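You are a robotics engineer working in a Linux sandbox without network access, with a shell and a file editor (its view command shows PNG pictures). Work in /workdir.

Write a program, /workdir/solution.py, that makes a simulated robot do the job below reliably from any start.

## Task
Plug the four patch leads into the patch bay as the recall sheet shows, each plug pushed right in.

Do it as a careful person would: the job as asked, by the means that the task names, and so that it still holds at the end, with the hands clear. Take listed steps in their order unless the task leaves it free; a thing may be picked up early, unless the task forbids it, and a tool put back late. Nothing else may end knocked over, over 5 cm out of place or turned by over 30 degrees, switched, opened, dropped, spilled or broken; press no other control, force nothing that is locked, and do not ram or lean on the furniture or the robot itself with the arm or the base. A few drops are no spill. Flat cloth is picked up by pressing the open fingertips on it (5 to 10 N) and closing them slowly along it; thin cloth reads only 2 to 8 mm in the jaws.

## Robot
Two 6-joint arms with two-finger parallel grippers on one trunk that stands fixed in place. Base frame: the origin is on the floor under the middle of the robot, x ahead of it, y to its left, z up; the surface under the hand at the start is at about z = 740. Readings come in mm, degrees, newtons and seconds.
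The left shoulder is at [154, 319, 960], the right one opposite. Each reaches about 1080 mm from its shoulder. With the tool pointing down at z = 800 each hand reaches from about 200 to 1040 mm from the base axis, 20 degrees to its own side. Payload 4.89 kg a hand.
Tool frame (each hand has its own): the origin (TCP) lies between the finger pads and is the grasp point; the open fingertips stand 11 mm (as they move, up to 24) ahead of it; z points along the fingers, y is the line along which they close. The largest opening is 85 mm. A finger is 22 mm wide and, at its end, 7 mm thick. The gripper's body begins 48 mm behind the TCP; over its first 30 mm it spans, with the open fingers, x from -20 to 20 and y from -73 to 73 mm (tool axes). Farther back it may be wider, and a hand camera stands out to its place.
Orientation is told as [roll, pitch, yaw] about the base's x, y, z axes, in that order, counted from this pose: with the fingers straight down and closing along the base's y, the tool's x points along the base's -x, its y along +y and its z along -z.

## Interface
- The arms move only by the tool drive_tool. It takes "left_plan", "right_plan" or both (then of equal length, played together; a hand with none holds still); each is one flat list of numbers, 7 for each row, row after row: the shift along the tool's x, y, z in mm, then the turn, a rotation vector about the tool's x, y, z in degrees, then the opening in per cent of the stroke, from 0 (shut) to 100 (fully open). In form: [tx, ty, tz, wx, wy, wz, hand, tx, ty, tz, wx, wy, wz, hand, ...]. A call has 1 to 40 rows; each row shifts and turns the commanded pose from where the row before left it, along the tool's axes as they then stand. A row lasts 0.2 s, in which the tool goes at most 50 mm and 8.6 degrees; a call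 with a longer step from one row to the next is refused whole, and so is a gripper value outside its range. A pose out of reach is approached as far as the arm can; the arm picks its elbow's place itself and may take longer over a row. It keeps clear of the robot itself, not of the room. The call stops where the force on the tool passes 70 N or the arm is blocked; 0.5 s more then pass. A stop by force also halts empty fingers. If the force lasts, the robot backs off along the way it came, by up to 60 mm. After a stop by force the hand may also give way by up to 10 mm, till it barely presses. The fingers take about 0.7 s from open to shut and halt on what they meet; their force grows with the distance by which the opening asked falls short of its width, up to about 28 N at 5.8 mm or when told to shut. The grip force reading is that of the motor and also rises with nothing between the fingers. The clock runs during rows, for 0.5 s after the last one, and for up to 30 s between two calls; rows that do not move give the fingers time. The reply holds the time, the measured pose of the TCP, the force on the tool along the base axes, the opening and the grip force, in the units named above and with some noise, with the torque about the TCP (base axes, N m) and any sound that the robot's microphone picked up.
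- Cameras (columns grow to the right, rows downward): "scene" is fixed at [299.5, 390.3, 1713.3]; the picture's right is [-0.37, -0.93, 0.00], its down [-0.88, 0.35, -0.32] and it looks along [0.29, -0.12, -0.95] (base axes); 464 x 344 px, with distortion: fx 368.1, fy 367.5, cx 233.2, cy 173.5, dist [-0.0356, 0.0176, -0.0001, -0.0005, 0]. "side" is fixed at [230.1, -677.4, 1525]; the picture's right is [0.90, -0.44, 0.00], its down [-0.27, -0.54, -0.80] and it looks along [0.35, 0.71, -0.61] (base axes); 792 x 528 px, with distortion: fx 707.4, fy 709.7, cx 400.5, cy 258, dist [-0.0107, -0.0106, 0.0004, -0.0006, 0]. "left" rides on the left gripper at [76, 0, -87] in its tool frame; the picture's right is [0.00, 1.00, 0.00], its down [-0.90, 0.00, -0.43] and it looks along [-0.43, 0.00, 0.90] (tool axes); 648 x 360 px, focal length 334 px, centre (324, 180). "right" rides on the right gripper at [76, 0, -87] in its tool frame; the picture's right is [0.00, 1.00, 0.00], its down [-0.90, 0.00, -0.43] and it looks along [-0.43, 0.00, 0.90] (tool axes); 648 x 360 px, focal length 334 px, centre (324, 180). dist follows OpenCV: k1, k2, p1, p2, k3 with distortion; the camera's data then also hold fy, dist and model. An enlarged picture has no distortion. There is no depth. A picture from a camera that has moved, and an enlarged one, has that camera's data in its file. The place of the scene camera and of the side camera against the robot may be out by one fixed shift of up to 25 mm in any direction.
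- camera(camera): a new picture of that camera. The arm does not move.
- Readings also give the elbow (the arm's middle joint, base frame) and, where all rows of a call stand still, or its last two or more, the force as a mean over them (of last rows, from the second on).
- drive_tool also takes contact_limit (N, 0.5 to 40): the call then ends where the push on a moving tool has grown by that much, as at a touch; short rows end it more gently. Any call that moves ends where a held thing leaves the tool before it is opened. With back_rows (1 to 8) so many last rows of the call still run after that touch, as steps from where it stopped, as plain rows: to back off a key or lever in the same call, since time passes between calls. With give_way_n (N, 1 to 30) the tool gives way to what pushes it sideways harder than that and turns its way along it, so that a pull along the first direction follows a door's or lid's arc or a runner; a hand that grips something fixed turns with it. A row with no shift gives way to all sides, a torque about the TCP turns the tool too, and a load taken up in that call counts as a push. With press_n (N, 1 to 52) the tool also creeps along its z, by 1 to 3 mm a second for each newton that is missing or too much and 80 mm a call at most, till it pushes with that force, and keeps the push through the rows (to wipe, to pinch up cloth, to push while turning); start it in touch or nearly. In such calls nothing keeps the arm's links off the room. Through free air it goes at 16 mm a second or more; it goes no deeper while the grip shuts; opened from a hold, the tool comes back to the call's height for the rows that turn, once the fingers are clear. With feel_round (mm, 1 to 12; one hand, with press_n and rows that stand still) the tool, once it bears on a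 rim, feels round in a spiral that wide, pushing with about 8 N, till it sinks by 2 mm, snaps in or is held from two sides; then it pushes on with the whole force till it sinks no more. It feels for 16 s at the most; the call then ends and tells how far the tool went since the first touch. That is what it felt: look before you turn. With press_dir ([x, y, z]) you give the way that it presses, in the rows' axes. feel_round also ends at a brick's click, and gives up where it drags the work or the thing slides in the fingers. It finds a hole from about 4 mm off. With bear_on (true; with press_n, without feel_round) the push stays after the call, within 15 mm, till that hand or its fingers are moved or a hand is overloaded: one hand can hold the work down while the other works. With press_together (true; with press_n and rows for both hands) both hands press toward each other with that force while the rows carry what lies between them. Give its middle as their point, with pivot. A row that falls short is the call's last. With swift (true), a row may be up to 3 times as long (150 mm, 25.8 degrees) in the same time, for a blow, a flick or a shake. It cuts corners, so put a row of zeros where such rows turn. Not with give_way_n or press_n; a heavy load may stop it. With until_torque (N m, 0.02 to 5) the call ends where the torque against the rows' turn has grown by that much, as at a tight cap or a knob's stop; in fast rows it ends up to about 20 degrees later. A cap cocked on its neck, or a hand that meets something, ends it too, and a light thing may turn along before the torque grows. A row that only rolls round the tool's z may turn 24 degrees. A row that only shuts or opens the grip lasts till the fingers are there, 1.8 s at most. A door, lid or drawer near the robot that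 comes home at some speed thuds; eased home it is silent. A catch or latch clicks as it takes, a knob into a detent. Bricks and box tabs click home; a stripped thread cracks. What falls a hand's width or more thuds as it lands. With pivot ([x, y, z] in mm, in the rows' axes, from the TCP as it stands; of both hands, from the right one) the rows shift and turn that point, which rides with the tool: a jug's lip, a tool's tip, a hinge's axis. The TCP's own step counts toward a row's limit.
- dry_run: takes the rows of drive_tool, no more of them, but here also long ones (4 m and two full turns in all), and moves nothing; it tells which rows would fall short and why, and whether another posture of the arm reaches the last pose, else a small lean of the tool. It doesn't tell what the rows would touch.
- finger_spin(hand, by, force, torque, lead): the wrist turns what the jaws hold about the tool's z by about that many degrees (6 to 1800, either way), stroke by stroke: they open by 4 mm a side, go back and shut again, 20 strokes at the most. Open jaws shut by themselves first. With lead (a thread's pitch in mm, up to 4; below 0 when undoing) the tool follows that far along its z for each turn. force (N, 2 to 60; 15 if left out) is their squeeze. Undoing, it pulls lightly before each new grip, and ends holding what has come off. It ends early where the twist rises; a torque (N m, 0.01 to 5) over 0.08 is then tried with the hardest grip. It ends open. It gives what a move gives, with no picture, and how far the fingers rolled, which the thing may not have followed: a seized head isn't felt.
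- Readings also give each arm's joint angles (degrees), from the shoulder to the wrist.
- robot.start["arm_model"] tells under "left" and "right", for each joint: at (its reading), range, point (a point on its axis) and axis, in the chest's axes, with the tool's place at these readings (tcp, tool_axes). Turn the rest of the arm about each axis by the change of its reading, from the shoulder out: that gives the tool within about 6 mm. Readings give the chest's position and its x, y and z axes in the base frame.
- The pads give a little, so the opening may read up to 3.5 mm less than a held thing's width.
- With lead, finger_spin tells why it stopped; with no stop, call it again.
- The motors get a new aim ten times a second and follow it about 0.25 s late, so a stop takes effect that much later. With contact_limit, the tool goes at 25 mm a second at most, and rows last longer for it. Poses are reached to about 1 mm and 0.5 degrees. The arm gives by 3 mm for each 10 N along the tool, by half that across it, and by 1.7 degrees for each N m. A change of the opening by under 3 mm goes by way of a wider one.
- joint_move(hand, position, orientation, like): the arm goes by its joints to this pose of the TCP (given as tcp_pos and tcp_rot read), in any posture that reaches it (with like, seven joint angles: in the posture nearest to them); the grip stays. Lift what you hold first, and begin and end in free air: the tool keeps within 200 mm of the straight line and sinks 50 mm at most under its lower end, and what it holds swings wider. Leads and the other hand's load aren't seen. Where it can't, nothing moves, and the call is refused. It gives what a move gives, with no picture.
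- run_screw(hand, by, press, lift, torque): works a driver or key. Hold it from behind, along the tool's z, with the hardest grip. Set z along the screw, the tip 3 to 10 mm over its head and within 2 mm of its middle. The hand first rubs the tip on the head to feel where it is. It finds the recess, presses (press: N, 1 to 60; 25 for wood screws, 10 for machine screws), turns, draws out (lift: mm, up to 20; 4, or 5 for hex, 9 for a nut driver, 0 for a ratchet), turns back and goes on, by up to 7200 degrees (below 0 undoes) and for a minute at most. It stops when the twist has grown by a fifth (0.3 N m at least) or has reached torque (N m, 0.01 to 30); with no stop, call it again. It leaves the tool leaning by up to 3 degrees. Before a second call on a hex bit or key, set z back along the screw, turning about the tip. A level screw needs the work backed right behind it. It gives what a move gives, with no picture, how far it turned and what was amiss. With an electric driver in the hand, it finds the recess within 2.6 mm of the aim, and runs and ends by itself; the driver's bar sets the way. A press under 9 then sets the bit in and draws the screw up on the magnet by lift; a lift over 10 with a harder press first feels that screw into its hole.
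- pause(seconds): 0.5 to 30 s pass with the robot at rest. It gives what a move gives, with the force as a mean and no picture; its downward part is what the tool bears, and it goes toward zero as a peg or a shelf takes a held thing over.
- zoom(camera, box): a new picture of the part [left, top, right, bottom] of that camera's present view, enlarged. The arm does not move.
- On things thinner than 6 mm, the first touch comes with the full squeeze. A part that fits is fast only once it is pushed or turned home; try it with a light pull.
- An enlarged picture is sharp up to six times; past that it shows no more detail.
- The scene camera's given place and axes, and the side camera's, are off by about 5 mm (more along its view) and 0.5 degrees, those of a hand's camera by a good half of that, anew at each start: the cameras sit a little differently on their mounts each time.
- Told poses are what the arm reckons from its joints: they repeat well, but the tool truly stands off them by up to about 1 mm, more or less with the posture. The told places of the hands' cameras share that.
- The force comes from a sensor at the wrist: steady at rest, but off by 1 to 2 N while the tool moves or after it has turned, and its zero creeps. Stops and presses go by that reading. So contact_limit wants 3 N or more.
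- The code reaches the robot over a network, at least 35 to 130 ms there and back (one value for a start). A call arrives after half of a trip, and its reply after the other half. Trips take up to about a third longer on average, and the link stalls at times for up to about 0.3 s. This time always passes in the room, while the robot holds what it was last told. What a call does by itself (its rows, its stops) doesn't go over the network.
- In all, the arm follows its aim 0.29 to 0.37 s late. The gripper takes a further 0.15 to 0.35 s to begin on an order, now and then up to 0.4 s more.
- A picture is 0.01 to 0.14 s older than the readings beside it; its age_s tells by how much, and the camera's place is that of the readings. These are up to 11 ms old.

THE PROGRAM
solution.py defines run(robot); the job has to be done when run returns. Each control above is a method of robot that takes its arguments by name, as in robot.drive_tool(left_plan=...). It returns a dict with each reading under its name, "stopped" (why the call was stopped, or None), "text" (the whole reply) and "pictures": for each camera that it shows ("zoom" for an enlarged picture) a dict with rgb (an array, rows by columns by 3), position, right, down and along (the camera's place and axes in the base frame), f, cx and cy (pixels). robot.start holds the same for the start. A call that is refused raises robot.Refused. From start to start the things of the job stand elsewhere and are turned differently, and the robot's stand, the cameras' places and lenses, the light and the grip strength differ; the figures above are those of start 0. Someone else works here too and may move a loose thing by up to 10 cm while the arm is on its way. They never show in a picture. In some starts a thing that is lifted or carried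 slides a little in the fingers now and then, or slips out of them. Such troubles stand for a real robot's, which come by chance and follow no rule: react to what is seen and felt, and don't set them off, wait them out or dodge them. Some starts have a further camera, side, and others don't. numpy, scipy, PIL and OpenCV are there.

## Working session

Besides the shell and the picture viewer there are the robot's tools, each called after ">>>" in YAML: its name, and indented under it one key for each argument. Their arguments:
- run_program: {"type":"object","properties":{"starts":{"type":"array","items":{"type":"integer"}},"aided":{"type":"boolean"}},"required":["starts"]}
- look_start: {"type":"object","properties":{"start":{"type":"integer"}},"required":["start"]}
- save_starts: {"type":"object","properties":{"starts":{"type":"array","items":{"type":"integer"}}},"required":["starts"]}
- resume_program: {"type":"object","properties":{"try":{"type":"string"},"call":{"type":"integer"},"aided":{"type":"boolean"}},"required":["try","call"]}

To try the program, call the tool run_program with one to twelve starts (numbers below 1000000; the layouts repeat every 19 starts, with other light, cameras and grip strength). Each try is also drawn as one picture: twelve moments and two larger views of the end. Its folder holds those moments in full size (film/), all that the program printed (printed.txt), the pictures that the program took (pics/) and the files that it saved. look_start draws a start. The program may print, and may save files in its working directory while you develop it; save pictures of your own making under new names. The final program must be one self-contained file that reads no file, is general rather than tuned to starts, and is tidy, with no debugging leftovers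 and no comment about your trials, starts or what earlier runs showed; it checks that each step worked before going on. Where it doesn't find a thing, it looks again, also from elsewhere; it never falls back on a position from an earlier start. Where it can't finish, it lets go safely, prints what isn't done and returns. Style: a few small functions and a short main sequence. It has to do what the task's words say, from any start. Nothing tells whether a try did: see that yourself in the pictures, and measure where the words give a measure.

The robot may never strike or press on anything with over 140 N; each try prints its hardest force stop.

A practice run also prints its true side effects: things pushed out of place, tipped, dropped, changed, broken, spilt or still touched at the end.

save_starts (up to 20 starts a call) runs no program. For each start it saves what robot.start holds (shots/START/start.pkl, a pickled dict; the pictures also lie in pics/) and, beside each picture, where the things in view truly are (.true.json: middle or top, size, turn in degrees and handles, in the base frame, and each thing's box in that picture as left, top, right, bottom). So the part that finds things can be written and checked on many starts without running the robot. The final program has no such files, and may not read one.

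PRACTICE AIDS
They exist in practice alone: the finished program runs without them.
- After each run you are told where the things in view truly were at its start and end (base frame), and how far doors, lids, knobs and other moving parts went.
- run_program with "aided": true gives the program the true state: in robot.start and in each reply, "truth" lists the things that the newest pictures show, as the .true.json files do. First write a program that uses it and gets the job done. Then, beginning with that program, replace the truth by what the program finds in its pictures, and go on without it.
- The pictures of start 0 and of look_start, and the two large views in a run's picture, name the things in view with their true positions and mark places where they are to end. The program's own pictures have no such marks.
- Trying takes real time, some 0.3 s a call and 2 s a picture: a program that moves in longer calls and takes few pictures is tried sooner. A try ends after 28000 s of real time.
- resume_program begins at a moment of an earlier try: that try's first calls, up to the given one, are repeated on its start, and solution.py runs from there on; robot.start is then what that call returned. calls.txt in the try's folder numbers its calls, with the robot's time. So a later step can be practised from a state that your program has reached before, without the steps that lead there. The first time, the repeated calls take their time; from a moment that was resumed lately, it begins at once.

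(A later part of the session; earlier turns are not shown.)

```bash
cd /workdir; cat dev/p2_arm.py dev/p3_see.py
```

```text
# ---------------------------------------------------------------- the arms

class Trouble(Exception):
    """A step didn't work out."""


class Arm:
    """One arm. A pose is a position and [roll, pitch, yaw]; moves start from the measured pose."""

    def __init__(self, robot, side):
        self.robot, self.side, self.mount, self.heard = robot, side, np.zeros(6), ""
        self.take(robot.start)
        self.opening = self.width

    def take(self, reply):
        self.position = np.array(reply[self.side + "_tcp_pos"], float)
        self.rpy = np.array(reply[self.side + "_tcp_rot"], float)
        self.axes = tool_axes(self.rpy)
        self.force = np.array(reply[self.side + "_force"], float)
        self.width = reply[self.side + "_gripper_width"]
        self.heard += "".join(line for line in reply["text"].splitlines() if line.startswith("heard"))
        self.reply = reply  # dbg

    def drive(self, rows, **options):
        """Runs the rows; tells whether they ran to their end."""
        percent = float(np.clip(self.opening / 0.85, 0, 100))
        for first in range(0, len(rows), 40):
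            plan = [float(x) for row in rows[first:first + 40] for x in (*row, percent)]
            reply = self.robot.drive_tool(**{self.side + "_plan": plan}, **options)
            self.take(reply)
            dbg_log(self, options)
            if reply["stopped"]:
                return False
        return True

    def follow(self, poses, rest=1, **options):
        rows, position, axes = [], self.position, self.axes
        for point, rpy in poses:
            turned = tool_axes(rpy)
            spin = Rotation.from_matrix(axes.T @ turned).as_rotvec(degrees=True)
            rows.append([*axes.T @ (point - position), *spin])
            position, axes = point, turned
        return self.drive(rows + [STILL] * rest, **options)

    def move(self, position, rpy=None, step=30.0, **options):
        goal = (position, self.rpy if rpy is None else rpy)
        return self.follow(between([(self.position, self.rpy), goal], step), **options)

    def grip(self, opening):
        self.opening = opening
        self.drive([STILL] * 2)

    def look(self, box=None):
        if box is None:
            reply = self.robot.camera(camera=self.side)
            dbg_picture(self, reply)
            return View(reply["pictures"][self.side], self.mount)
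        reply = self.robot.zoom(camera=self.side, box=box)
        dbg_picture(self, reply)
        return View(reply["pictures"]["zoom"], self.mount)


def between(stops, step):
    """Poses, one a row, along straight lines through the stops."""
    poses = []
    for start, end in zip(stops, stops[1:]):
        (p0, r0), (p1, r1) = np.array(start, float), np.array(end, float)
        angle = np.sqrt((r1 - r0) @ (r1 - r0) + 1.8 * abs(np.prod((r1 - r0)[::2])))
        count = np.ceil(max(np.linalg.norm(p1 - p0) / step, angle / min(8.4, step / 4)))
        poses += [(p0 + (p1 - p0) * t, r0 + (r1 - r0) * t) for t in np.arange(1, count + 1) / max(count, 1)]
    return poses


def viewpoint(target, distance, rpy, below):
    """The tool pose whose camera sees target from that far, so many degrees below its axis."""
    angle = np.radians(25.5 + below)
    sight = np.array([-np.sin(angle), 0, np.cos(angle)])
    return np.asarray(target) - tool_axes(rpy) @ (CAMERA + sight * distance), np.array(rpy, float)


def hand_spheres(opening):
    """The hand as rows of x, y, z and radius in the tool's axes; the fingertips come first."""
    h = opening / 2
    finger = [[x, y, 24, 0] for x in (-11, 11) for y in (h, h + 7.5)]
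    finger += [[x, h + 3.75, z, 4] for x in (-7, 0, 7) for z in (19, 11, 3)]
    finger += [[x, h + y, z, 9] for x in (-7, 7) for y, z in ((14, -5), (22, -18))]
    finger += [[x, h + 7 + (6 - h) * t, -20 - 57 * t, 9] for x in (-12, 12) for t in (0, 0.25, 0.5, 0.75)]
    finger += [[0, h + 25.5 + (31.5 - h) * t, -27 - 39 * t, 13] for t in (0, 0.33, 0.67, 1)]
    body = [[0, 12, -95, 39], [0, -12, -95, 39], [0, 0, -125, 45], [-50, 0, -112, 24], [82, 0, -100, 28],
            [63, 0, -122, 18], [45, 0, -140, 18]] + [[0, 0, z, 50] for z in (-165, -200, -235, -262)]
    return np.array([[x, side * y, z, r] for x, y, z, r in finger for side in (1, -1)] + body, float)


def arm_spheres(positions, axes):
    """The left wrist and forearm for many tool poses, and by how much each is within the arm's reach."""
    wrist = positions - 242 * axes[..., 2] - SHOULDER
    swing = np.arctan2(wrist[:, 1], wrist[:, 0]) + np.arcsin(134 / np.maximum(np.hypot(*wrist.T[:2]), 134))
    out = np.stack([np.cos(swing), np.sin(swing), 0 * swing], -1)
    left = np.cross(UP, out)
    neck = unit(np.cross(axes[..., 2], left))
    knuckle = wrist - 100 * neck
    end = knuckle + 134 * left
    span = np.linalg.norm(end, axis=1, keepdims=True)
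    ahead = (span ** 2 + 425 ** 2 - 392 ** 2) / (2 * span)
    elbow = (ahead * end + np.sqrt(np.maximum(425 ** 2 - ahead ** 2, 0)) * np.cross(end, left)) / span
    centres = [knuckle - 12 * left, knuckle + 67 * left, end + 8 * left]
    centres += [end + (elbow - end) * t for t in (0.15, 0.3, 0.5)]
    roll = np.degrees(np.arccos(np.clip(-(neck * axes[..., 0]).sum(-1), -1, 1)))
    spare = np.minimum(np.minimum(806 - span[:, 0], span[:, 0] - 250), 3 * (168 - roll))
    return np.stack(centres, 1) + SHOULDER, spare


# ---------------------------------------------------------------- finding the leads

# Colours as (log red/green, log green/blue), counted from the white of the bay's labels.
LEAD_TINTS = {"red": (0.98, 0.02), "yellow": (0.25, 0.93), "blue": (-0.33, -0.57), "green": (-0.61, 0.43)}
OTHER_TINTS = [(0.0, 0.0), (-0.04, -0.13), (0.27, 0.28), (0.42, 0.40), (0.50, 0.20)]


def tint(rgb):
    logs = np.log(np.asarray(rgb, np.float32) + 8)
    return logs[..., :2] - logs[..., 1:]


def label_white(view, bay):
    strips = bay.grid([-49, -38.5, 38.5, 49], np.arange(-90, 90, 2.0))
    return np.median(tint(view.sample(view.rgb, strips)).reshape(-1, 2), axis=0)


def colour_masks(rgb, white):
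    """For each lead, how surely each pixel has its colour (0 to 1)."""
    tints = tint(cv2.GaussianBlur(rgb.astype(np.float32), (0, 0), 0.7)) - np.float32(white)
    far = [np.linalg.norm(tints - np.float32(t), axis=-1) for t in [*LEAD_TINTS.values(), *OTHER_TINTS]]
    return {colour: np.clip(0.5 + (np.min(far[:k] + far[k + 1:], axis=0) - far[k]) / 0.3, 0, 1)
            for k, colour in enumerate(LEAD_TINTS)}


def clear_of_fingers(view, position, axes, opening):
    """The pixels that the hand's own fingers don't hide."""
    clear = np.ones(view.rgb.shape[:2], np.uint8)
    for *centre, radius in hand_spheres(opening):
        point = position + axes @ centre
        depth = (point - view.position) @ view.axes[:, 2]
        if centre[2] > -70 and depth > 20:
            pixel = view.project(point).astype(int).tolist()
            cv2.circle(clear, pixel, int((radius + 1) * view.focal[0] / depth), 0, -1)
    return clear


def find_wall(view, bay):
    """How far to the left the table reaches."""
    ys = np.arange(260, 640, 2.0)
    table = Frame([*bay.origin[:2], TABLE_Z], 0).grid(np.arange(-250, -50, 4.0), ys)
    logs = np.log(view.sample(view.rgb, table).astype(float) + 8)
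    steps = np.linalg.norm(np.median(logs[:, 3:] - logs[:, :-3], axis=0), axis=1)
    return bay.origin[1] + ys[np.argmax(steps > min(0.25, 0.5 * steps.max()))]


class Plug:
    """The middle of a plug's body and the way its pin points."""

    def __init__(self, colour, centre, way, quality=1.0):
        self.colour, self.quality = colour, quality
        self.centre, self.way = np.array(centre, float), unit(np.array(way, float))

    def at(self, along):
        return self.centre + np.multiply.outer(along, self.way)

    def __repr__(self):  # dbg
        return f"<{self.colour} {np.round(self.centre, 1)} {np.round(self.way * 100)} q{self.quality:.2f}>"  # dbg


def outline_distance(eye, rays, plug, first, last, radius):
    """By how many mm each ray passes a stretch of the plug's axis of that radius; below 0 it hits."""
    offset = eye - plug.centre
    start, slope = offset @ plug.way, rays @ plug.way
    side, drift = offset - start * plug.way, rays - slope[:, None] * plug.way
    lean = np.maximum(np.linalg.norm(drift, axis=-1), 1e-6)
    nearest = -(drift @ side) / lean ** 2
    passing = np.linalg.norm(side + nearest[:, None] * drift, axis=-1)
    along = abs(start + nearest * slope - (first + last) / 2) - (last - first) / 2
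    beyond = along * lean - np.sqrt(np.maximum(radius ** 2 - passing ** 2, 0)) * abs(slope)
    return np.maximum(passing - radius, beyond)


class Patch:
    """The pixels of one view around a plug, to hold the plug's outline against."""

    def __init__(self, view, plug, size=32.0):
        scale = view.focal[0] / max((plug.centre - view.position) @ view.axes[:, 2], 50.0)
        span = np.arange(-size * scale, size * scale, max(1, round(scale * 0.6)))
        disc = np.stack(np.meshgrid(span, span), -1).reshape(-1, 2)
        pixels = np.round(disc[np.linalg.norm(disc, axis=1) < size * scale] + view.project(plug.centre))
        pixels = pixels[((pixels >= 0) & (pixels < view.rgb.shape[1::-1])).all(1)].astype(int)
        pixels = pixels[view.clear[pixels[:, 1], pixels[:, 0]] > 0]
        self.eye, self.rays = view.position, view.ray(pixels)
        self.seen = view.masks[plug.colour][pixels[:, 1], pixels[:, 0]]
        self.blur = max(0.6 / scale, 0.3)

    def distances(self, plug):
        return (outline_distance(self.eye, self.rays, plug, -BODY_LENGTH / 2, BODY_LENGTH / 2, BODY_RADIUS),
                outline_distance(self.eye, self.rays, plug, -BODY_LENGTH / 2 - 13, 0.0, 3.5))

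    def misfit(self, plug):
        distance = np.minimum(*self.distances(plug))
        return (0.5 - 0.5 * np.tanh(distance / (2 * self.blur)) - self.seen) * self.blur

    def quality(self, plug):
        """How well the colour fills the body and shuns its flanks and pin; None if out of view."""
        body, tail = self.distances(plug)
        pin = outline_distance(self.eye, self.rays, plug, 0.0, BODY_LENGTH / 2 + 14, 3.0)
        inside, around = body < -1.2, (body > 1.5) & (body < 4.5) & (tail > 1.5)
        if inside.sum() < 12 or around.sum() < 12:
            return None
        share = lambda part, otherwise: self.seen[part].mean() if part.any() else otherwise
        return (self.seen[inside].mean() - self.seen[around].mean()
                - 0.3 * share((pin < 0) & (body > 1.5), 0) - 0.3 * (1 - share((tail < -1.5) & (body > 1.5), 1)))


def plug_quality(patches, plug):
    scores = sorted(q for q in (patch.quality(plug) for patch in patches) if q is not None)
    return float(np.mean(scores[len(scores) > 2:])) if len(scores) >= min(2, len(patches)) else 0.0


def fit_plug(views, guess, trust=0.02):
    """The pose near guess whose outline fits the colour in all the views."""
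    patches = [Patch(view, guess) for view in views]
    across = np.linalg.svd(guess.way[None])[2][1:]
    posed = lambda x: Plug(guess.colour, guess.centre + x[:3], guess.way + x[3:] @ across / 15)

    def misfit(x):
        plug = posed(x)
        sunk = np.maximum(TABLE_Z + BODY_RADIUS - 1.5 - plug.at([-15, 15])[:, 2], 0)
        return np.concatenate([patch.misfit(plug) for patch in patches] + [2 * sunk, trust * x])

    plug = posed(least_squares(misfit, np.zeros(5), x_scale=5.0, max_nfev=20, ftol=1e-3).x)
    plug.quality = plug_quality(patches, plug)
    return plug


def plug_near(views, colour, point):
    """The plug that best explains a thick spot of colour, trying every way that it may point."""
    patches = [Patch(view, Plug(colour, point, UP), 24.0) for view in views]
    ways = [turn(UP, a) @ turn([0, 1, 0], b)[:, 0] for b in (0, 30, 60, -30) for a in range(0, 360, 20)]
    way = max(ways, key=lambda w: plug_quality(patches, Plug(colour, point, w)))
    plug = fit_plug(views, Plug(colour, point, way))
    return max((fit_plug(views, Plug(colour, plug.centre, sign * plug.way)) for sign in (1, -1)),
               key=lambda p: p.quality)


def find_clouds(views, bay):
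    """For each colour, the points of space that show that colour in all the views."""
    spans = np.arange(-340, 180, 4.0), np.arange(-260, 480, 4.0), np.arange(4, 240, 4.0)
    grid = np.stack(np.meshgrid(*spans, indexing="ij"), -1).reshape(len(spans[0]), -1, 3)
    grid = np.float32(grid + [*bay.origin[:2], TABLE_Z])
    codes = []
    for view in views:
        masks = [cv2.dilate(np.uint8(mask > 0.5), np.ones((3, 3), np.uint8)) for mask in view.masks.values()]
        code = view.clear * (16 + sum(mask << k for k, mask in enumerate(masks)))
        codes.append(cv2.remap(code, view.project(grid).astype(np.float32), None, cv2.INTER_NEAREST))
    count = sum(code >> 4 for code in codes)
    return {colour: grid[sum(code >> k & 1 for code in codes) >= np.maximum(count, 3)]
            for k, colour in enumerate(LEAD_TINTS)}


def held_pose(view, position, axes, held):
    """The held plug's pose in the tool's axes, from where the two ends of its body show."""
    eye, side = (view.position - position) @ axes - held.centre, np.array([0.0, 1.0, 0.0])
    toward = np.cross(side, held.way)
    ts, ys = np.arange(-36, 36, 0.2), np.arange(-10, 10.1, 0.25)
    plane = position + (held.at(ts)[:, None] + ys[:, None] * side) @ axes.T
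    logs = cv2.GaussianBlur(np.log(view.sample(view.rgb, plane).astype(np.float32) + 5), (0, 0), 1.2)
    flanks = [abs(ys - y) < 0.7 for y in (-5.3, 5.3)]
    steps, colour = 5 * np.gradient(logs, axis=0), view.sample(view.masks[held.colour], plane)
    edges = np.mean([np.tanh(np.linalg.norm(steps[:, f].mean(1), axis=-1)) for f in flanks], 0)
    filled = 0.2 * np.cumsum(np.max([colour[:, f].mean(1) for f in flanks], 0)) / BODY_LENGTH
    slide, rise = np.meshgrid(np.arange(-18, 18, 0.2), np.arange(-8, 8.1, 0.4))
    scale = (eye @ toward) / (eye @ toward - rise - 4.5)
    front, rear = (eye @ held.way + (slide + end * BODY_LENGTH / 2 - eye @ held.way) * scale for end in (1, -1))
    match = np.interp(front, ts, edges + filled) + np.interp(rear, ts, edges - filled)
    best = np.argmax(match - 0.02 * abs(slide) - 0.04 * abs(rise))
    return Plug(held.colour, held.at(slide.flat[best]) + rise.flat[best] * toward, held.way, match.flat[best])
```

```bash
cd /workdir; cat dev/p4_plan.py dev/p5_act.py dev/dbg.py dev/rd.py dev/sum.sh
```

```text
# ---------------------------------------------------------------- planning

def triad(first, second):
    third = unit(np.cross(first, second))
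    return np.column_stack([first, np.cross(third, first), third])


def tool_for(held, plug, back):
    """The tool's position and axes that bring the held plug to the pose of plug, from the side back."""
    axes = triad(plug.way, back) @ triad(held.way, -UP).T
    return plug.centre - axes @ held.centre, axes


def hold(colour, slant, depth):
    """A plug in the tool's axes: its pin slants ahead on the camera's side, depth within the fingertips."""
    sin, cos = np.sin(np.radians(slant)), np.cos(np.radians(slant))
    inset = min(11.0, depth / max(2 * abs(sin), 1e-6))
    middle = np.array([(inset - 11) * np.sign(sin * cos), 0, 24 - (depth - inset * abs(sin)) / abs(cos)])
    return Plug(colour, middle + GRIP_BACK * np.array([cos, 0, sin]), [cos, 0, sin])


class Room:
    """What is known of the table: the bay, the wall, the leads, and which jacks hold their plugs."""

    def __init__(self, bay):
        self.bay, self.home = bay, bay.origin.copy()
        self.wall, self.kit, self.white = bay.origin[1] + 400, bay.origin[1] - 180, None
        self.views, self.loose, self.clouds, self.seated = [], [], {}, set()

    def plug_in(self, jack, height=0.0):
        colour = next(colour for colour, jacks in SHEET.items() if jack in jacks)
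        return Plug(colour, self.bay.to_base(JACKS[LABELS.index(jack)] + UP * (BODY_LENGTH / 2 + height)), -UP)

    def clearance(self, positions, axes, opening, held=None):
        """For each tool pose, the room that hand and arm have to everything but the loose leads."""
        hand = hand_spheres(opening)
        if held:
            hand = np.vstack([hand, np.column_stack([held.at([-10, 10, 25, 40]), [8, 8, 4, 4]])])
        arm, spare = arm_spheres(positions, axes)
        centres = np.concatenate([positions[:, None] + hand[:, :3] @ axes.transpose(0, 2, 1), arm], 1)
        radii = np.concatenate([hand[:, 3], np.full(arm.shape[1], 54.0)])
        x, y, z = np.moveaxis(centres - [0, 0, TABLE_Z], -1, 0)
        local = self.bay.from_base(centres)
        outside = np.concatenate([abs(local[..., :2]) - BAY_HALF - 2, local[..., 2:] - 0.5], -1)
        gaps = [np.linalg.norm(np.maximum(outside, 0), axis=-1) + np.minimum(outside.max(-1), 0),
                np.where(z > radii, z + 20, z), self.wall - 8 - y, np.maximum(y - self.kit, z - 70),
                0.86 * (self.home[0] + 85 + 0.6 * z - x)]
        for jack in self.seated:
            offset = centres - self.plug_in(jack).centre
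            offset[..., 2] = np.maximum(offset[..., 2] - 22, 0)
            gaps.append(np.linalg.norm(offset, axis=-1) - BODY_RADIUS)
        return np.minimum((np.min(gaps, 0) - radii).min(1), spare)

    def crowding(self, positions, axes, opening, plug, colours):
        """For each tool pose, how deep the hand reaches into those leads, apart from plug itself."""
        points = [self.clouds[colour] for colour in colours]
        points += [p.at(np.arange(-15, 46, 5.0)) for p in self.loose if p is not plug and p.colour in colours]
        points += [self.plug_in(jack).at(np.arange(-65, -30, 5.0)) for jack in self.seated]
        points = np.concatenate(points + [np.zeros((1, 3))])
        if plug.colour in colours:
            points = points[cKDTree(plug.at(np.arange(-60, 30, 3.0))).query(points)[0] > 14]
        hand = hand_spheres(opening)
        centres = positions[:, None] + hand[:, :3] @ axes.transpose(0, 2, 1)
        gaps = cKDTree(points).query(centres, distance_upper_bound=60)[0] - hand[:, 3]
        return np.clip(3 - gaps, 0, 8).sum(1) / 40


class Grasp:
    def __init__(self, plug, held, back, position, axes, opening, cost):
        self.plug, self.held, self.back, self.opening, self.cost = plug, held, back, opening, cost
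        self.position, self.axes, self.direct = position, axes, False


def grasp_at(plug, slant, skew, roll, depth):
    """One way to take a plug. A skew grasp turns the plug straight as the fingers shut."""
    level = UP if abs(plug.way[2]) < 0.95 else np.array([-1.0, 0, 0])
    back = turn(plug.way, roll) @ triad(plug.way, level)[:, 1]
    way = turn(back, skew) @ plug.way
    held = hold(plug.colour, slant, depth)
    position, axes = tool_for(held, Plug(plug.colour, plug.at(-GRIP_BACK) + GRIP_BACK * way, way), back)
    cost = 0.03 * abs(min(abs(slant), abs(180 - slant)) - 48) + 0.03 * abs(skew) + 0.005 * abs(roll) + 0.3 * (8.5 - depth)
    grasp = Grasp(plug, held, back, position, axes, OPENING + 0.45 * abs(skew), cost)
    grasp.style = slant, skew, roll, depth
    return grasp


def best_insertion(room, held, jack):
    """The side from which the held plug best goes into the jack, and what that costs."""
    backs = np.array([-turn(UP, room.bay.yaw + azimuth)[:, 0] for azimuth in AZIMUTHS])
    positions, axes = map(np.array, zip(*[tool_for(held, room.plug_in(jack), back) for back in backs]))
    others = [colour for colour in SHEET if colour != held.colour]
    gap, cost = np.inf, 0.012 * abs(AZIMUTHS)
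    for up, out in ((0, 0), (20, 0), (25, 25), (60, 60), (HOVER, 0), (HOVER, 25), (HOVER, 50), (HOVER, LANE)):
        shifted = positions + UP * up + backs * out
        gap = np.minimum(gap, room.clearance(shifted, axes, OPENING, held if up == HOVER else None))
        cost = cost + 0.2 * room.crowding(shifted, axes, OPENING, held, others)
    cost = np.where(gap > 0, cost + 0.1 * np.maximum(5 - gap, 0), np.inf)
    return backs[cost.argmin()], cost.min()


def best_grasp(room, plug, jack):
    """The cheapest grasp, or None; one that doesn't lead into the jack costs a stop on the table."""
    styles = product((-30, 0, 20, 35, 45, 55, 155, 180, 210), (0, 15, -15, 30, -30),
                     (0, 8, -8, 25, -25, 45, -45, 70, -70, 100, -100, 140, -140, 180), (8.5, 6.3, 4.0))
    grasps = [grasp_at(plug, *style) for style in styles if abs(style[2]) < 10 or plug.centre[2] > TABLE_Z + 12]
    grasps = [g for g in grasps if g.axes[2, 2] < -0.5 and abs(tool_rpy(g.axes)[2]) < 172]
    inserting = {s: best_insertion(room, hold(plug.colour, s, 6.3), jack)[1] for s in (35, 45, 55)}
    best = None
    for opening in {g.opening for g in grasps}:
        group = [g for g in grasps if g.opening == opening]
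        positions, axes, backs = (np.array([getattr(g, k) for g in group]) for k in ("position", "axes", "back"))
        gaps = np.min([room.clearance(positions + backs * d, axes, opening) for d in (0, 30, APPROACH)], 0)
        crowding = sum(room.crowding(positions + backs * d, axes, opening, plug, SHEET) * share
                       for d, share in ((0, 1.0), (20, 0.3), (50, 0.3)))
        for grasp, gap, crowd in zip(group, gaps, crowding):
            onward = inserting.get(grasp.style[0], np.inf) if grasp.style[3] > 5 else np.inf
            grasp.direct = onward < np.inf
            grasp.cost += crowd + 0.1 * max(5 - gap, 0) + (0.5 * min(onward, 5) if grasp.direct else 5)
            if gap > 0 and (best is None or grasp.cost < best.cost):
                best = grasp
    return best


def free_spot(room, plug, held):
    """Where in front of the bay to lay the held plug, so that it can be taken well."""
    others = np.concatenate([room.clouds[c] for c in SHEET if c != plug.colour] + [np.zeros((1, 3))])
    others = cKDTree(others[:, :2])
    anchors = [room.plug_in(jack).centre for jack in SHEET[plug.colour] if jack in room.seated]
    best = (np.inf, None)
    for x, y, azimuth in product((-205, -175, -145), range(-90, 271, 30), (135, 180, 225, 270)):
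        spot = Plug(plug.colour, [*room.bay.origin[:2] + [x, y], TABLE_Z + BODY_RADIUS], turn(UP, azimuth)[:, 0])
        pull = spot.centre - (anchors[0] if anchors else plug.at(-120))
        poses = tool_for(held, spot, UP), tool_for(hold(plug.colour, 45, 6.3), spot, UP)
        positions, axes = map(np.array, zip(*poses))
        if room.clearance(positions + UP * 3, axes, 50).min() < 0 or anchors and np.linalg.norm(pull) > 230:
            continue
        free = others.query(spot.at([-40, 0, 30])[:, :2])[0].min()
        cost = 0.1 * max(45 - free, 0) - 1.5 * unit(pull) @ spot.way + np.linalg.norm(spot.centre - plug.centre) / 150
        best = min(best, (cost, spot), key=lambda pair: pair[0])
    return best[1]


# ---------------------------------------------------------------- moving and looking

def path_clearance(room, poses, opening, held=None):
    positions, axes = np.array([p for p, _ in poses]), np.array([tool_axes(r) for _, r in poses])
    return room.clearance(positions, axes, opening, held).min()


def travel(hand, room, position, rpy, level=1010.0, held=None):
    """Takes the hand to a pose, crossing the table no lower than level."""
    start, goal = (hand.position, hand.rpy), (np.asarray(position, float), np.asarray(rpy, float))
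    routes = []
    for inward in (0.0, 0.5, 1.0):
        raised = [(p + max(level - p[2], 0) * np.array([-inward, -0.2 * inward, 1]), r) for p, r in (start, goal)]
        front = np.array([room.home[0] - 210, room.home[1] + 40, level])
        for via in ([], [(front, (start[1] + goal[1]) / 2)], [(front, start[1]), (front, goal[1])]):
            routes.append(between([start, raised[0], *via, raised[1], goal], 30.0 if held else 45.0))
    route = max(routes, key=lambda poses: min(path_clearance(room, poses, hand.width, held), 0.0))
    dbg("travel", routes.index(route) if route is routes[0] else "detour", round(path_clearance(room, route, hand.width, held), 1))
    if not hand.follow(route, rest=2):
        raise Trouble("the hand was stopped on its way")


def look(hand, room, box=None):
    view = hand.look(box)
    view.masks = colour_masks(view.rgb, room.white)
    view.clear = clear_of_fingers(view, hand.position, hand.axes, hand.width)
    return view


def go_and_see(hand, room, target, distance, rpy, below=-10.0):
    """Aims the camera at target, from a place nearer to the robot where that is out of reach."""
    position, rpy = viewpoint(target, distance, rpy, below)
    for _ in range(30):
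        if path_clearance(room, [(position, rpy)], hand.opening) > 5:
            break
        position = position - [8, 0, 3]
    travel(hand, room, position, rpy, level=min(position[2], 1010.0))


def find_bay(robot, hand):
    """Finds the bay and sets the hand camera right by its jacks."""
    bay, score = spot_bay(View(robot.start["pictures"]["scene"]), [750, 200], 350)
    hand.move([*hand.position[:2], 1070], [0, 0, 0])
    for x, y in ((650, 180), (780, 180), (700, 0), (700, 300)):
        if score < 0.6:
            hand.move(*viewpoint([x, y, TABLE_Z], 520, [0, 0, 0], -10.0), rest=2)
            bay, score = spot_bay(hand.look(), [x, y], 250)
        if score < 0.6:
            continue
        room, pictures = Room(bay), []
        for distance, rpy in ((300, [0, 0, 0]), (200, [0, 10, -60]), (200, [0, -20, 0]), (200, [0, 10, 60])):
            go_and_see(hand, room, bay.origin, distance, np.add(rpy, [0, 0, bay.yaw]), 8.0)
            pictures.append(hand.look().picture)
        result, score = calibrate(pictures, bay), 0.0
        if result:
            room, hand.mount = Room(result[0]), result[1]
            room.white = label_white(View(pictures[0], hand.mount), room.bay)
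            return room
    return None


def survey(hand, room):
    """Looks at the table from four sides and notes where the leads are."""
    hand.opening = 0.0
    first, room.views = not room.views, []
    for x, y, distance, rpy in ((-90, 60, 500, [0, -22, 0]), (-85, 50, 530, [20, 0, 0]),
                                (-70, 70, 470, [0, 14, 0]), (-85, 170, 520, [0, 0, 0])):
        go_and_see(hand, room, [*room.home[:2] + [x, y], TABLE_Z], distance, rpy)
        room.views.append(look(hand, room))
    room.wall = find_wall(room.views[-1], room.bay) if first else room.wall
    room.clouds = find_clouds(room.views, room.bay)
    room.loose = dbg_plugs(hand, room)
    room.kit = min([room.kit] + [plug.centre[1] - 40 for plug in room.loose if first])
    dbg("SURVEY wall", room.wall, "kit", room.kit, room.loose, {c: len(p) for c, p in room.clouds.items()})


# ---------------------------------------------------------------- handling a plug

def settled(plug):
    """A plug that lies almost flat on the table does lie flat."""
    if abs(plug.centre[2] - TABLE_Z - BODY_RADIUS) < 2.0 and abs(plug.way[2]) < 0.12:
        return Plug(plug.colour, [*plug.centre[:2], TABLE_Z + BODY_RADIUS], plug.way * [1, 1, 0], plug.quality)
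    return plug


def in_hand(hand, room, held):
    """Where the plug sits in the fingers now."""
    seen = held_pose(look(hand, room, [180, 160, 468, 320]), hand.position, hand.axes, held)
    dbg("in hand: expected", held, "seen", seen, "true", dbg_held(hand, held))
    return seen if seen.quality > 1.8 else held


def pick(hand, room, grasp):
    """Takes the plug and lifts it; gives its pose in the tool's axes."""
    hand.opening = grasp.opening
    travel(hand, room, grasp.position + grasp.back * APPROACH, tool_rpy(grasp.axes))
    view = look(hand, room)
    plug = fit_plug(room.views + [view], grasp.plug)
    dbg("close look", grasp.plug, "->", plug, Patch(view, plug).quality(plug), "true", dbg_near(hand, plug))
    plug = dbg_near(hand, plug)
    grasp = grasp_at(settled(plug), *grasp.style)
    rpy = tool_rpy(grasp.axes)
    hand.move(grasp.position + grasp.back * 12, rpy, step=15.0)
    hand.move(grasp.position, rpy, step=4.0, contact_limit=6)
    hand.grip(0.0)
    if not 11.5 < hand.width < 16.5:
        raise Trouble("the fingers missed the plug")
    hand.move(hand.position + grasp.back * APPROACH, step=15.0)
    return grasp.held


def let_go(hand, way):
    hand.grip(OPENING)
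    hand.move(hand.position + way, step=20.0)


def lay_down(hand, room, plug, held):
    spot = free_spot(room, plug, held)
    dbg("lay down at", spot)
    position, axes = tool_for(held, spot, UP)
    travel(hand, room, position + UP * 20, tool_rpy(axes), 840.0, held)
    hand.move(position, step=4.0, contact_limit=6)
    let_go(hand, UP * APPROACH)


def press(hand, force, rows, **options):
    """Presses straight down; tells whether the plug snapped in."""
    hand.heard = ""
    hand.drive([STILL] * rows, press_n=force, press_dir=(-hand.axes[2]).tolist(), **options)
    return "snap" in hand.heard


def push_home(hand, room, plug, jack):
    """Takes a plug that stands in its jack by the neck, and pushes on the end of its body."""
    held = hold(plug.colour, 50, 0.0)
    held = Plug(plug.colour, [9, 0, 22] + (BODY_LENGTH / 2 + 5) * held.way, held.way)
    position, axes = tool_for(held, plug, best_insertion(room, held, jack)[0])
    hand.opening = OPENING
    travel(hand, room, position - axes[:, 2] * 60, tool_rpy(axes), level=930.0)
    hand.move(position, step=10.0, contact_limit=8)
    hand.grip(0.0)
    snapped = press(hand, 24, 12)
    let_go(hand, -hand.axes[:, 2] * 110)
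    return snapped


def insert(hand, room, held, jack):
    back, cost = best_insertion(room, held, jack)
    dbg("insert", jack, "back", back * 100, cost)
    position, axes = tool_for(held, room.plug_in(jack, HOVER), back)
    rpy = tool_rpy(axes)
    travel(hand, room, position + back * LANE, rpy, 845.0, held)
    hand.move(position, rpy, step=15.0)
    view = look(hand, room)
    dbg("holes", {LABELS[k]: np.round(p - view.project(room.bay.to_base(JACKS[k])), 1) for k, p in spot_holes(view, room.bay, 5).items()})
    held = in_hand(hand, room, held)
    position = tool_for(held, room.plug_in(jack), back)[0]
    hand.move(position + UP * (PIN_LENGTH + 3), rpy, step=8.0)
    snapped = press(hand, 17, 5, feel_round=6) or press(hand, 19, 10)
    height = hand.position[2] - position[2]
    dbg("pressed", hand.position - position, snapped, "true", dbg_held(hand, held))
    let_go(hand, -hand.axes[:, 2] * 110)
    if snapped or push_home(hand, room, room.plug_in(jack, height), jack):
        room.seated.add(jack)


def next_job(room):
    """The jack to fill next and the grasp for it. A front jack waits for the one behind it."""
    waiting, best = [], (np.inf, None, None)
    for colour, jacks in SHEET.items():
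        for jack in [jack for jack in jacks if jack not in room.seated][:1]:
            behind = LABELS[LABELS.index(jack) % 5]
            early = behind != jack and behind in ORDER and behind not in room.seated
            waiting.append((3 * ORDER.index(jack) + 40 * early, colour, jack))
    for delay, colour, jack in sorted(waiting):
        for plug in room.loose:
            if plug.colour == colour and delay < best[0] and (grasp := best_grasp(room, settled(plug), jack)):
                best = min(best, (delay + 0.4 * grasp.cost, jack, grasp), key=lambda job: job[0])
                dbg("  option", plug, jack, grasp.style, grasp.direct, round(grasp.cost, 2))
    return best[1:]


def run(robot):
    hand = Arm(robot, "left")
    Arm(robot, "right").move([400, -380, 1120], [0, 0, 0])
    room = find_bay(robot, hand)
    for _ in range(11):
        survey(hand, room)
        if len(room.seated) == 8:
            break
        jack, grasp = next_job(room)
        if not grasp:
            break
        dbg("JOB", jack, grasp.plug, grasp.style, grasp.direct)
        try:
            held = pick(hand, room, grasp)
            if grasp.direct:
                insert(hand, room, held, jack)
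            else:
                lay_down(hand, room, grasp.plug, held)
        except Trouble as trouble:
            dbg("TROUBLE", trouble)
            let_go(hand, UP * 40)
    print(sorted(room.seated))


import pickle
np.set_printoptions(precision=1, suppress=True, linewidth=220)
DBG = dict(truth=[], n=0)
def dbg(*a):
    with open('log.txt', 'a') as f: print(*a, file=f)
def dbg_log(a, options):
    r = a.reply
    extra = [l for l in r['text'].split('\n') if not l.startswith(('left', 'right', 'chest', 'time', 'stops so far'))]
    dbg('   .', r['time'], a.side[0], a.position, a.rpy, 'F', a.force, 'w', a.width, r[a.side + '_gripper_force'], [k for k in options], (r['stopped'] or '')[:200], [e[:300] for e in extra if not e.startswith('stopped')] or '')
def dbg_picture(a, r):
    DBG['truth'] = r.get('truth', []); DBG['n'] += 1
    DBG.setdefault('recent', []).append(DBG['truth'])
    pic = list(r['pictures'].values())[0]
    with open('data.pkl', 'ab') as f:
        pickle.dump(dict(n=DBG['n'], truth=DBG['truth'], position=a.position, rpy=a.rpy, width=a.width, mount=a.mount, pic={k: v for k, v in pic.items() if k != 'rgb'}), f)
    dbg('   picture', DBG['n'])
def dbg_true(tr):
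    out = []
    for col in SHEET:
        L = [t for t in tr if t['name'] == col + ' patch lead']
        for t in tr:
            if t['name'] == col + ' plug' and L:
                c = np.array(t['centre']); ends = [e for e in L[0]['corners'] if abs(np.linalg.norm(c - e) - 34) < 2.5]
                if ends:
                    e = min(ends, key=lambda e: abs(np.degrees(np.arccos(unit(np.array(e) - c)[2])) - t['tilt']) / 3 + abs(np.linalg.norm(c - e) - 34))
                    out.append(Plug(col, c - 8.5 * unit(c - e), c - e))
    return out
def dbg_plugs(hand, room):
    out = []
    for tr in DBG['recent'][-4:][::-1]:
        out += [p for p in dbg_true(tr) if all(np.linalg.norm(p.centre - q.centre) > 6 for q in out)]
    return [p for p in out if all(np.linalg.norm(p.centre - room.plug_in(j).centre) > 10 for j in room.seated)]
def dbg_near(hand, plug):
    P = [p for p in dbg_true(DBG['truth']) if p.colour == plug.colour and np.linalg.norm(p.centre - plug.centre) < 30]
    return min(P, key=lambda p: np.linalg.norm(p.centre - plug.centre)) if P else plug
def dbg_held(hand, held):
    p = dbg_near(hand, Plug(held.colour, hand.position + hand.axes @ held.centre, hand.axes @ held.way, -1))
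    return Plug(p.colour, (p.centre - hand.position) @ hand.axes, p.way @ hand.axes, p.quality)
import pickle,glob,cv2,sys,numpy as np
def records(d):
    out=[]
    with open(d+'/data.pkl','rb') as f:
        while True:
            try: out.append(pickle.load(f))
            except EOFError: break
    fs=[f for f in sorted(glob.glob(d+'/pics/*.png'),key=lambda f:int(f.split('/')[-1].split('_')[0])) if not f.split('/')[-1].startswith('000_') and f.endswith(('_left.png','_zoom.png'))]
    fs=fs[-len(out):]
    for r,f in zip(out,fs): r['file']=f
    return out
def pic(r):
    p=dict(r['pic']); p['rgb']=cv2.imread(r['file'])[...,::-1].copy(); return p
def montage(ims,cols,sc,name='/workdir/dev/m.png'):
    ims=[cv2.resize(i,None,fx=sc,fy=sc,interpolation=cv2.INTER_AREA) for i in ims]
    while len(ims)%cols: ims.append(ims[0]*0)
    cv2.imwrite(name,np.vstack([np.hstack(ims[i:i+cols]) for i in range(0,len(ims),cols)]))
if __name__=='__main__':
    R=records(sys.argv[1]); ims=[]
    for n in sys.argv[4:]:
        im=cv2.imread(R[int(n)-1]['file']); cv2.putText(im,n,(5,25),0,0.8,(0,255,255),2); ims.append(im)
    montage(ims,int(sys.argv[2]),float(sys.argv[3]))
for d in "$@"; do echo "== $d"; grep 'JOB\|TROUBLE\|pressed\|^insert\|lay down\|travel.* -\|leaves\|left the' $d/log.txt | cut -c1-${W:-130}; done
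```

```bash
cd /workdir; sh dev/sum.sh runs/009_start13; grep -n "JOB MIC" runs/009_start13/log.txt | head -3; python3 dev/rd.py runs/009_start13 2 1 46 47 48 49
```

```text
== runs/009_start13
JOB KEYS <blue [680.2  76.5 747. ] [  -3. -100.    0.] q1.00> (45, 0, 0, 6.3) True
insert KEYS back [-96.6 -25.9  -0. ] 0.0
pressed [-1.5 -0.7 -1.6] True true <blue [-2.4 -0.  21.9] [71.  0. 71.] q-1.00>
JOB AMP <green [753.1 110.3 763.1] [-72. -51. -48.] q1.00> (45, 0, 0, 8.5) True
insert AMP back [-96.6 -25.9  -0. ] 0.0
pressed [-2.4 -0.6 -1. ] True true <green [-0.2  0.  21.1] [71. -0. 71.] q-1.00>
JOB BASS <yellow [736.4 468.5 747. ] [-98. -18.   0.] q1.00> (210, 30, 0, 6.3) False
lay down at <yellow [676.1 226.6 747. ] [-71. -71.   0.] q1.00>
JOB BASS <yellow [673. 227. 747.] [-71. -71.   0.] q1.00> (45, 0, 0, 6.3) True
insert BASS back [-81.9  57.3  -0. ] 0.7462232862856583
pressed [-1.3  1.2 -2.1] True true <yellow [-1.7 -0.  22.7] [71.  0. 71.] q-1.00>
JOB CH 3 <yellow [857.2 282.  772. ] [-62.  35. -70.] q1.00> (45, 0, 0, 8.5) True
insert CH 3 back [-96.6 -25.9  -0. ] 0.0
pressed [-1.9 -0.4 -0.6] True true <yellow [-0.5  0.  21.4] [71.  0. 71.] q-1.00>
JOB MIC <red [804.5 334.7 747. ] [-100.   -9.    0.] q1.00> (-30, 0, 0, 6.3) False
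lay down at <red [706.1 346.6 747. ] [-100.    0.    0.] q1.00>
JOB MIC <red [704.5 345.7 747. ] [-100.   -9.    0.] q1.00> (45, 0, 0, 6.3) True
insert MIC back [-99.6  -8.8  -0. ] 0.28174624266998494
pressed [-2.   0.1 -5.8] False true <red [-2.7 -0.  23.4] [71.  0. 71.] q-1.00>
JOB MIC <red [852.5 277.8 783.3] [ -6.  96. -27.] q1.00> (35, 0, -8, 8.5) True
insert MIC back [-99.6  -8.8  -0. ] 0.26454808763019455
   . 356.6 l [830.7 217.  827.4] [  0.  -55.6   1. ] F [-0.3  4.7 -1.7] w 0.0 19.3 ['press_n', 'press_dir', 'feel_round'] stopped 
pressed [ -2.2   4.9 -20. ] False true <red [10.   0.  32.2] [82.  0. 57.] q-1.00>
JOB MIC <red [835.  263.  776.8] [-36.  48. -80.] q1.00> (45, -15, 8, 8.5) True
insert MIC back [-99.6  -8.8  -0. ] 0.2503161924055568
pressed [-4.1  0.2 18.6] False true <red [-13.1  -0.1   6.6] [79.  1. 61.] q1.00>
JOB COMP <red [835.  212.8 804.5] [   0.    3. -100.] q1.00> (45, 0, 8, 8.5) True
insert COMP back [-96.6 -25.9  -0. ] 0.017931592845256368
pressed [ 0.6 -6.4 26.9] False true <red [-0.5 -0.  22.5] [71.  0. 71.] q-1.00>
JOB COMP <red [792.  236.  808.5] [   0.    0. -100.] q1.00> (45, 0, 0, 8.5) True
insert COMP back [-96.6 -25.9  -0. ] 0.7649189628594633
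pressed [ 3.  -1.9 25.5] False true <red [-12.3   1.3  17.4] [66.  6. 75.] q1.00>
206:JOB MIC <red [804.5 334.7 747. ] [-100.   -9.    0.] q1.00> (-30, 0, 0, 6.3) False
236:JOB MIC <red [704.5 345.7 747. ] [-100.   -9.    0.] q1.00> (45, 0, 0, 6.3) True
280:JOB MIC <red [852.5 277.8 783.3] [ -6.  96. -27.] q1.00> (35, 0, -8, 8.5) True
```

View /workdir/dev/m.png

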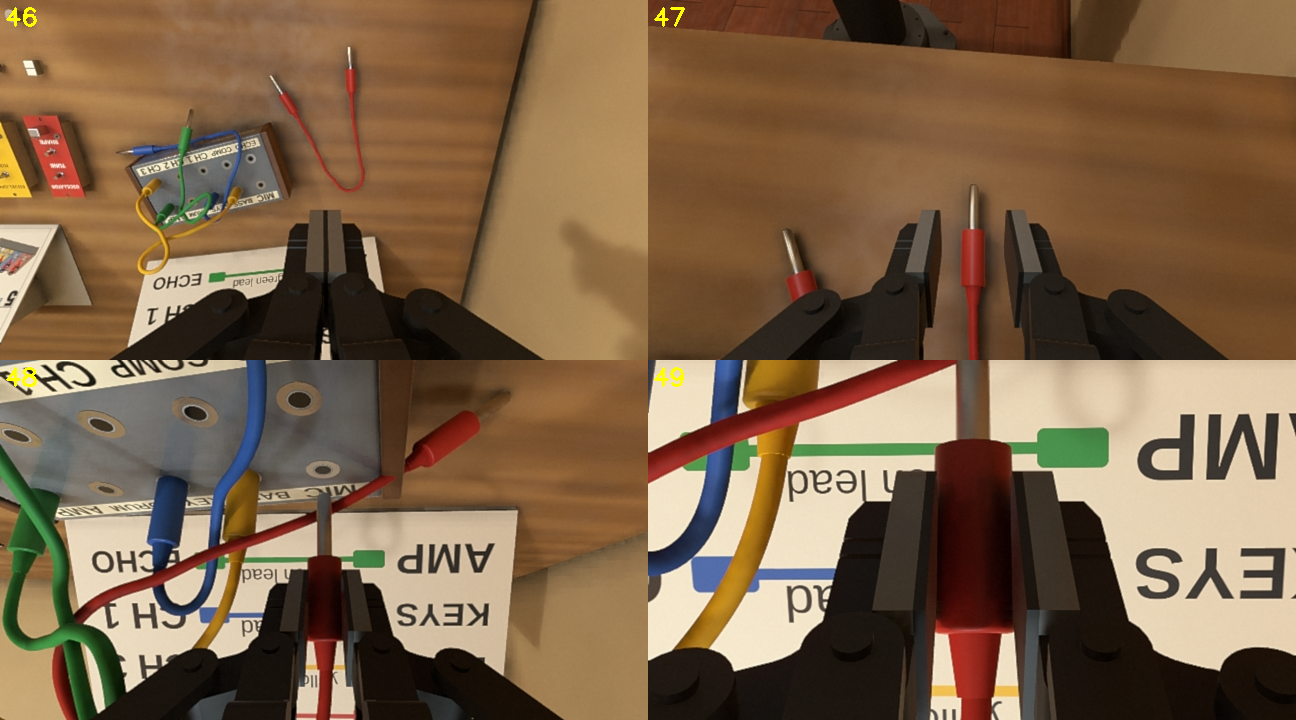

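```bash
cd /workdir; sed -n 236,300p runs/009_start13/log.txt | cut -c1-420; ls runs/009_start13; ls runs/009_start13/film | head -20
```

```text
JOB MIC <red [704.5 345.7 747. ] [-100.   -9.    0.] q1.00> (45, 0, 0, 6.3) True
travel 0 0.8
   . 267.4 l [719.7 347.1 835.3] [ 0.1 45.   5.3] F [-0.2 -1.9  0.9] w 24.8 0.0 []  
   picture 47
close look <red [704.5 345.7 747. ] [-100.   -9.    0.] q1.00> -> <red [707.7 347.1 747. ] [-100.   -9.   -0.] q0.99> 0.992367 true <red [704.5 345.7 747. ] [-100.   -9.    0.] q1.00>
   . 269.5 l [719.6 346.9 777.7] [ 0.1 45.   5.3] F [-0.6 -1.6  1.6] w 24.8 0.0 []  
   . 271.2 l [719.6 347.  764.8] [ 0.1 45.   4.8] F [-0.2  0.3  0.5] w 24.8 0.2 ['contact_limit']  
   . 272.9 l [719.7 347.  765.1] [ 0.  45.   4.8] F [0.  0.1 0.5] w 14.0 22.7 []  
   . 274.9 l [719.8 347.1 835.2] [ 0.1 45.   4.8] F [ 0.3  0.2 -1. ] w 14.0 23.2 []  
insert MIC back [-99.6  -8.8  -0. ] 0.28174624266998494
travel 0 20.4
   . 278.9 l [735.3 203.6 862.1] [ -0.1 -45.1   5. ] F [ 0.6  2.3 -2.6] w 14.0 23.2 []  
   . 281.2 l [834.2 212.9 862.4] [ -0.1 -45.    5. ] F [-0.2  1.8 -2.4] w 14.0 23.3 []  
   picture 48
holes {'MIC': array([-0.2, -0.7]), 'DRUM': array([-0.7, -0.8]), 'ECHO': array([-0.2, -1.6]), 'COMP': array([-1.2, -1.6]), 'CH 1': array([-1.2, -1.5]), 'CH 2': array([ 1.1, -0.6])}
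   picture 49
in hand: expected <red [-2.3  0.  23.8] [71.  0. 71.] q1.00> seen <red [-2.7  0.  23.4] [71.  0. 71.] q2.94> true <red [-2.3 -0.  23.8] [71. -0. 71.] q-1.00>
   . 282.9 l [834.7 211.8 852.1] [ -0.1 -45.    5.5] F [ 0.4  2.3 -2.5] w 14.0 22.4 []  
   . 288.4 l [833.3 212.2 822.2] [ -1.2 -49.3   5.8] F [1.9 2.2 0. ] w 14.0 23.2 ['press_n', 'press_dir', 'feel_round'] stopped in row 5 (left hand): it sank and bears again, or is held from two sides; the commanded pose is now the measured one ['the left tool went since the first touch: [-1.2, 0.1, -15.5]']
   . 291.1 l [832.8 212.2 814.4] [ -1.1 -50.2   5.8] F [-0.6  2.7 15.7] w 14.0 23.3 ['press_n', 'press_dir']  
pressed [-2.   0.1 -5.8] False true <red [-2.7 -0.  23.4] [71.  0. 71.] q-1.00>
   . 293.5 l [832.7 212.2 814.4] [ -1.  -50.2   5.7] F [ 0.6  1.9 -2.4] w 24.8 0.2 []  
   . 295.6 l [751.3 206.2 877.3] [ -1.  -48.8   5.7] F [ 1.3  1.9 -2.6] w 24.8 0.1 []  
travel 0 55.6
   . 297.8 l [807.2 218.1 888.7] [ -0.1 -39.9  -4.9] F [ 0.4  1.4 -2.3] w 24.8 0.1 []  
   . 301.1 l [845.6 214.2 842.7] [ -0.1 -39.9  -4.9] F [ 0.3 -0.1 -0.1] w 24.8 0.0 ['contact_limit']  
   . 302.6 l [845.6 214.1 842.6] [ -0.1 -39.9  -4.9] F [0.2 0.  0. ] w 13.6 22.6 []  
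   . 305.8 l [846.3 214.1 837.4] [ -0.1 -41.1  -4.9] F [-1.1 -0.4 23.6] w 13.6 22.5 ['press_n', 'press_dir']  
   . 308.1 l [845.9 214.2 837.8] [ -0.1 -41.2  -4.9] F [ 0.4 -0.4 -0.3] w 24.8 0.1 []  
   . 310.3 l [775.4 220.3 907.6] [ -0.4 -40.1  -4.7] F [ 0.4 -0.6 -0.2] w 24.8 0.0 []  
travel 0 115.8
   . 313.2 l [ 560.2  196.5 1085.1] [  0.3 -21.9  -0.2] F [ 0.7 -0.1 -0.3] w 0.0 18.3 []  
   picture 50
travel 0 6.9
   . 315.6 l [ 700.5   41.3 1138.3] [20.   0.  -0.1] F [ 0.9 -0.8  0.6] w 0.0 18.2 []  
   picture 51
travel 0 12.1
   . 318.0 l [ 773.7  206.7 1089.6] [ 0.2 13.8  0. ] F [-0.4 -1.   1.5] w 0.0 18.6 []  
   picture 52
travel 0 39.3
   . 320.1 l [ 702.8  306.5 1153.7] [-0.2  0.2 -0.1] F [-0.1 -1.1  0.6] w 0.0 18.8 []  
   picture 53
SURVEY wall 578.5923040622642 kit -59.96166390590864 [<red [852.5 277.8 783.3] [ -6.  96. -27.] q1.00>, <blue [814.5  25.4 747. ] [ 18. -98.   0.] q1.00>, <green [778.8 104.7 767. ] [-79.  15. -59.] q1.00>] {'red': 3496, 'yellow': 272, 'blue': 595, 'green': 996}
  option <red [852.5 277.8 783.3] [ -6.  96. -27.] q1.00> MIC (35, 0, -8, 8.5) True 0.63
JOB MIC <red [852.5 277.8 783.3] [ -6.  96. -27.] q1.00> (35, 0, -8, 8.5) True
travel 0 63.0
   . 327.0 l [840.  287.9 870.6] [  8.2  19.1 -81.5] F [ 1.4 -4.3  0.9] w 24.8 0.0 []  
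   picture 54
close look <red [852.5 277.8 783.3] [ -6.  96. -27.] q1.00> -> <red [852.7 276.8 783.9] [ -6.  95. -29.] q1.00> 0.99996024 true <red [852.5 277.8 783.3] [ -6.  96. -27.] q1.00>
   . 329.0 l [848.4 271.8 815.1] [  8.2  19.  -81.5] F [ 1.2 -4.2  2.2] w 24.8 0.1 []  
   . 330.6 l [850.4 269.1 804.1] [  8.1  18.8 -81.5] F [ 0.9 -1.3  1.4] w 24.8 0.1 ['contact_limit']  
   . 332.1 l [850.1 269.  803.2] [  8.1  18.7 -81.5] F [ 0.9 -1.1  1.1] w 14.0 22.3 []  
   . 334.0 l [840.  286.9 869.5] [  8.1  18.9 -81.5] F [ 1.1 -2.  -3.8] w 14.0 22.4 []  
insert MIC back [-99.6  -8.8  -0. ] 0.26454808763019455
travel 0 12.2
   . 338.4 l [736.5 203.7 861.7] [ -0.5 -55.1   5.6] F [ 2.7  5.7 -3.7] w 14.0 23.0 []  
   . 340.7 l [832.6 212.8 860.9] [  0.6 -54.3   4.7] F [-12.8   8.5   1.1] w 14.0 23.3 []  
   picture 55
holes {}
   picture 56
in hand: expected <red [ 1.3  0.  22.3] [82.  0. 57.] q1.00> seen <red [10.   0.  32.2] [82.  0. 57.] q2.23> true <red [ 1.3  0.  22.3] [82.  0. 57.] q-1.00>
   . 342.3 l [834.  213.4 863.3] [  0.7 -55.2   4.9] F [-6.  10.5 -1.6] w 14.5 23.3 []  
   . 356.6 l [830.7 217.  827.4] [  0.  -55.6   1. ] F [-0.3  4.7 -1.7] w 0.0 19.3 ['press_n', 'press_dir', 'feel_round'] stopped in row 5 (left hand): the held thing left the tool; the commanded pose is now the measured one ['the left tool went since the first touch: [-4.6, 4.0, -7.4]']
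   . 359.4 l [830.4 216.9 812.3] [ -0.1 -56.8   1.1] F [-3.   5.4 18.4] w 0.0 13.1 ['press_n', 'press_dir']  
pressed [ -2.2   4.9 -20. ] False true <red [10.   0.  32.2] [82.  0. 57.] q-1.00>
calls.txt
data.pkl
film
film.png
log.txt
pics
printed.txt
solution.py
00_0s.png
01_25s.png
02_50s.png
03_79s.png
04_105s.png
05_135s.png
06_189s.png
07_239s.png
08_298s.png
09_377s.png
10_473s.png
11_583s.png
```

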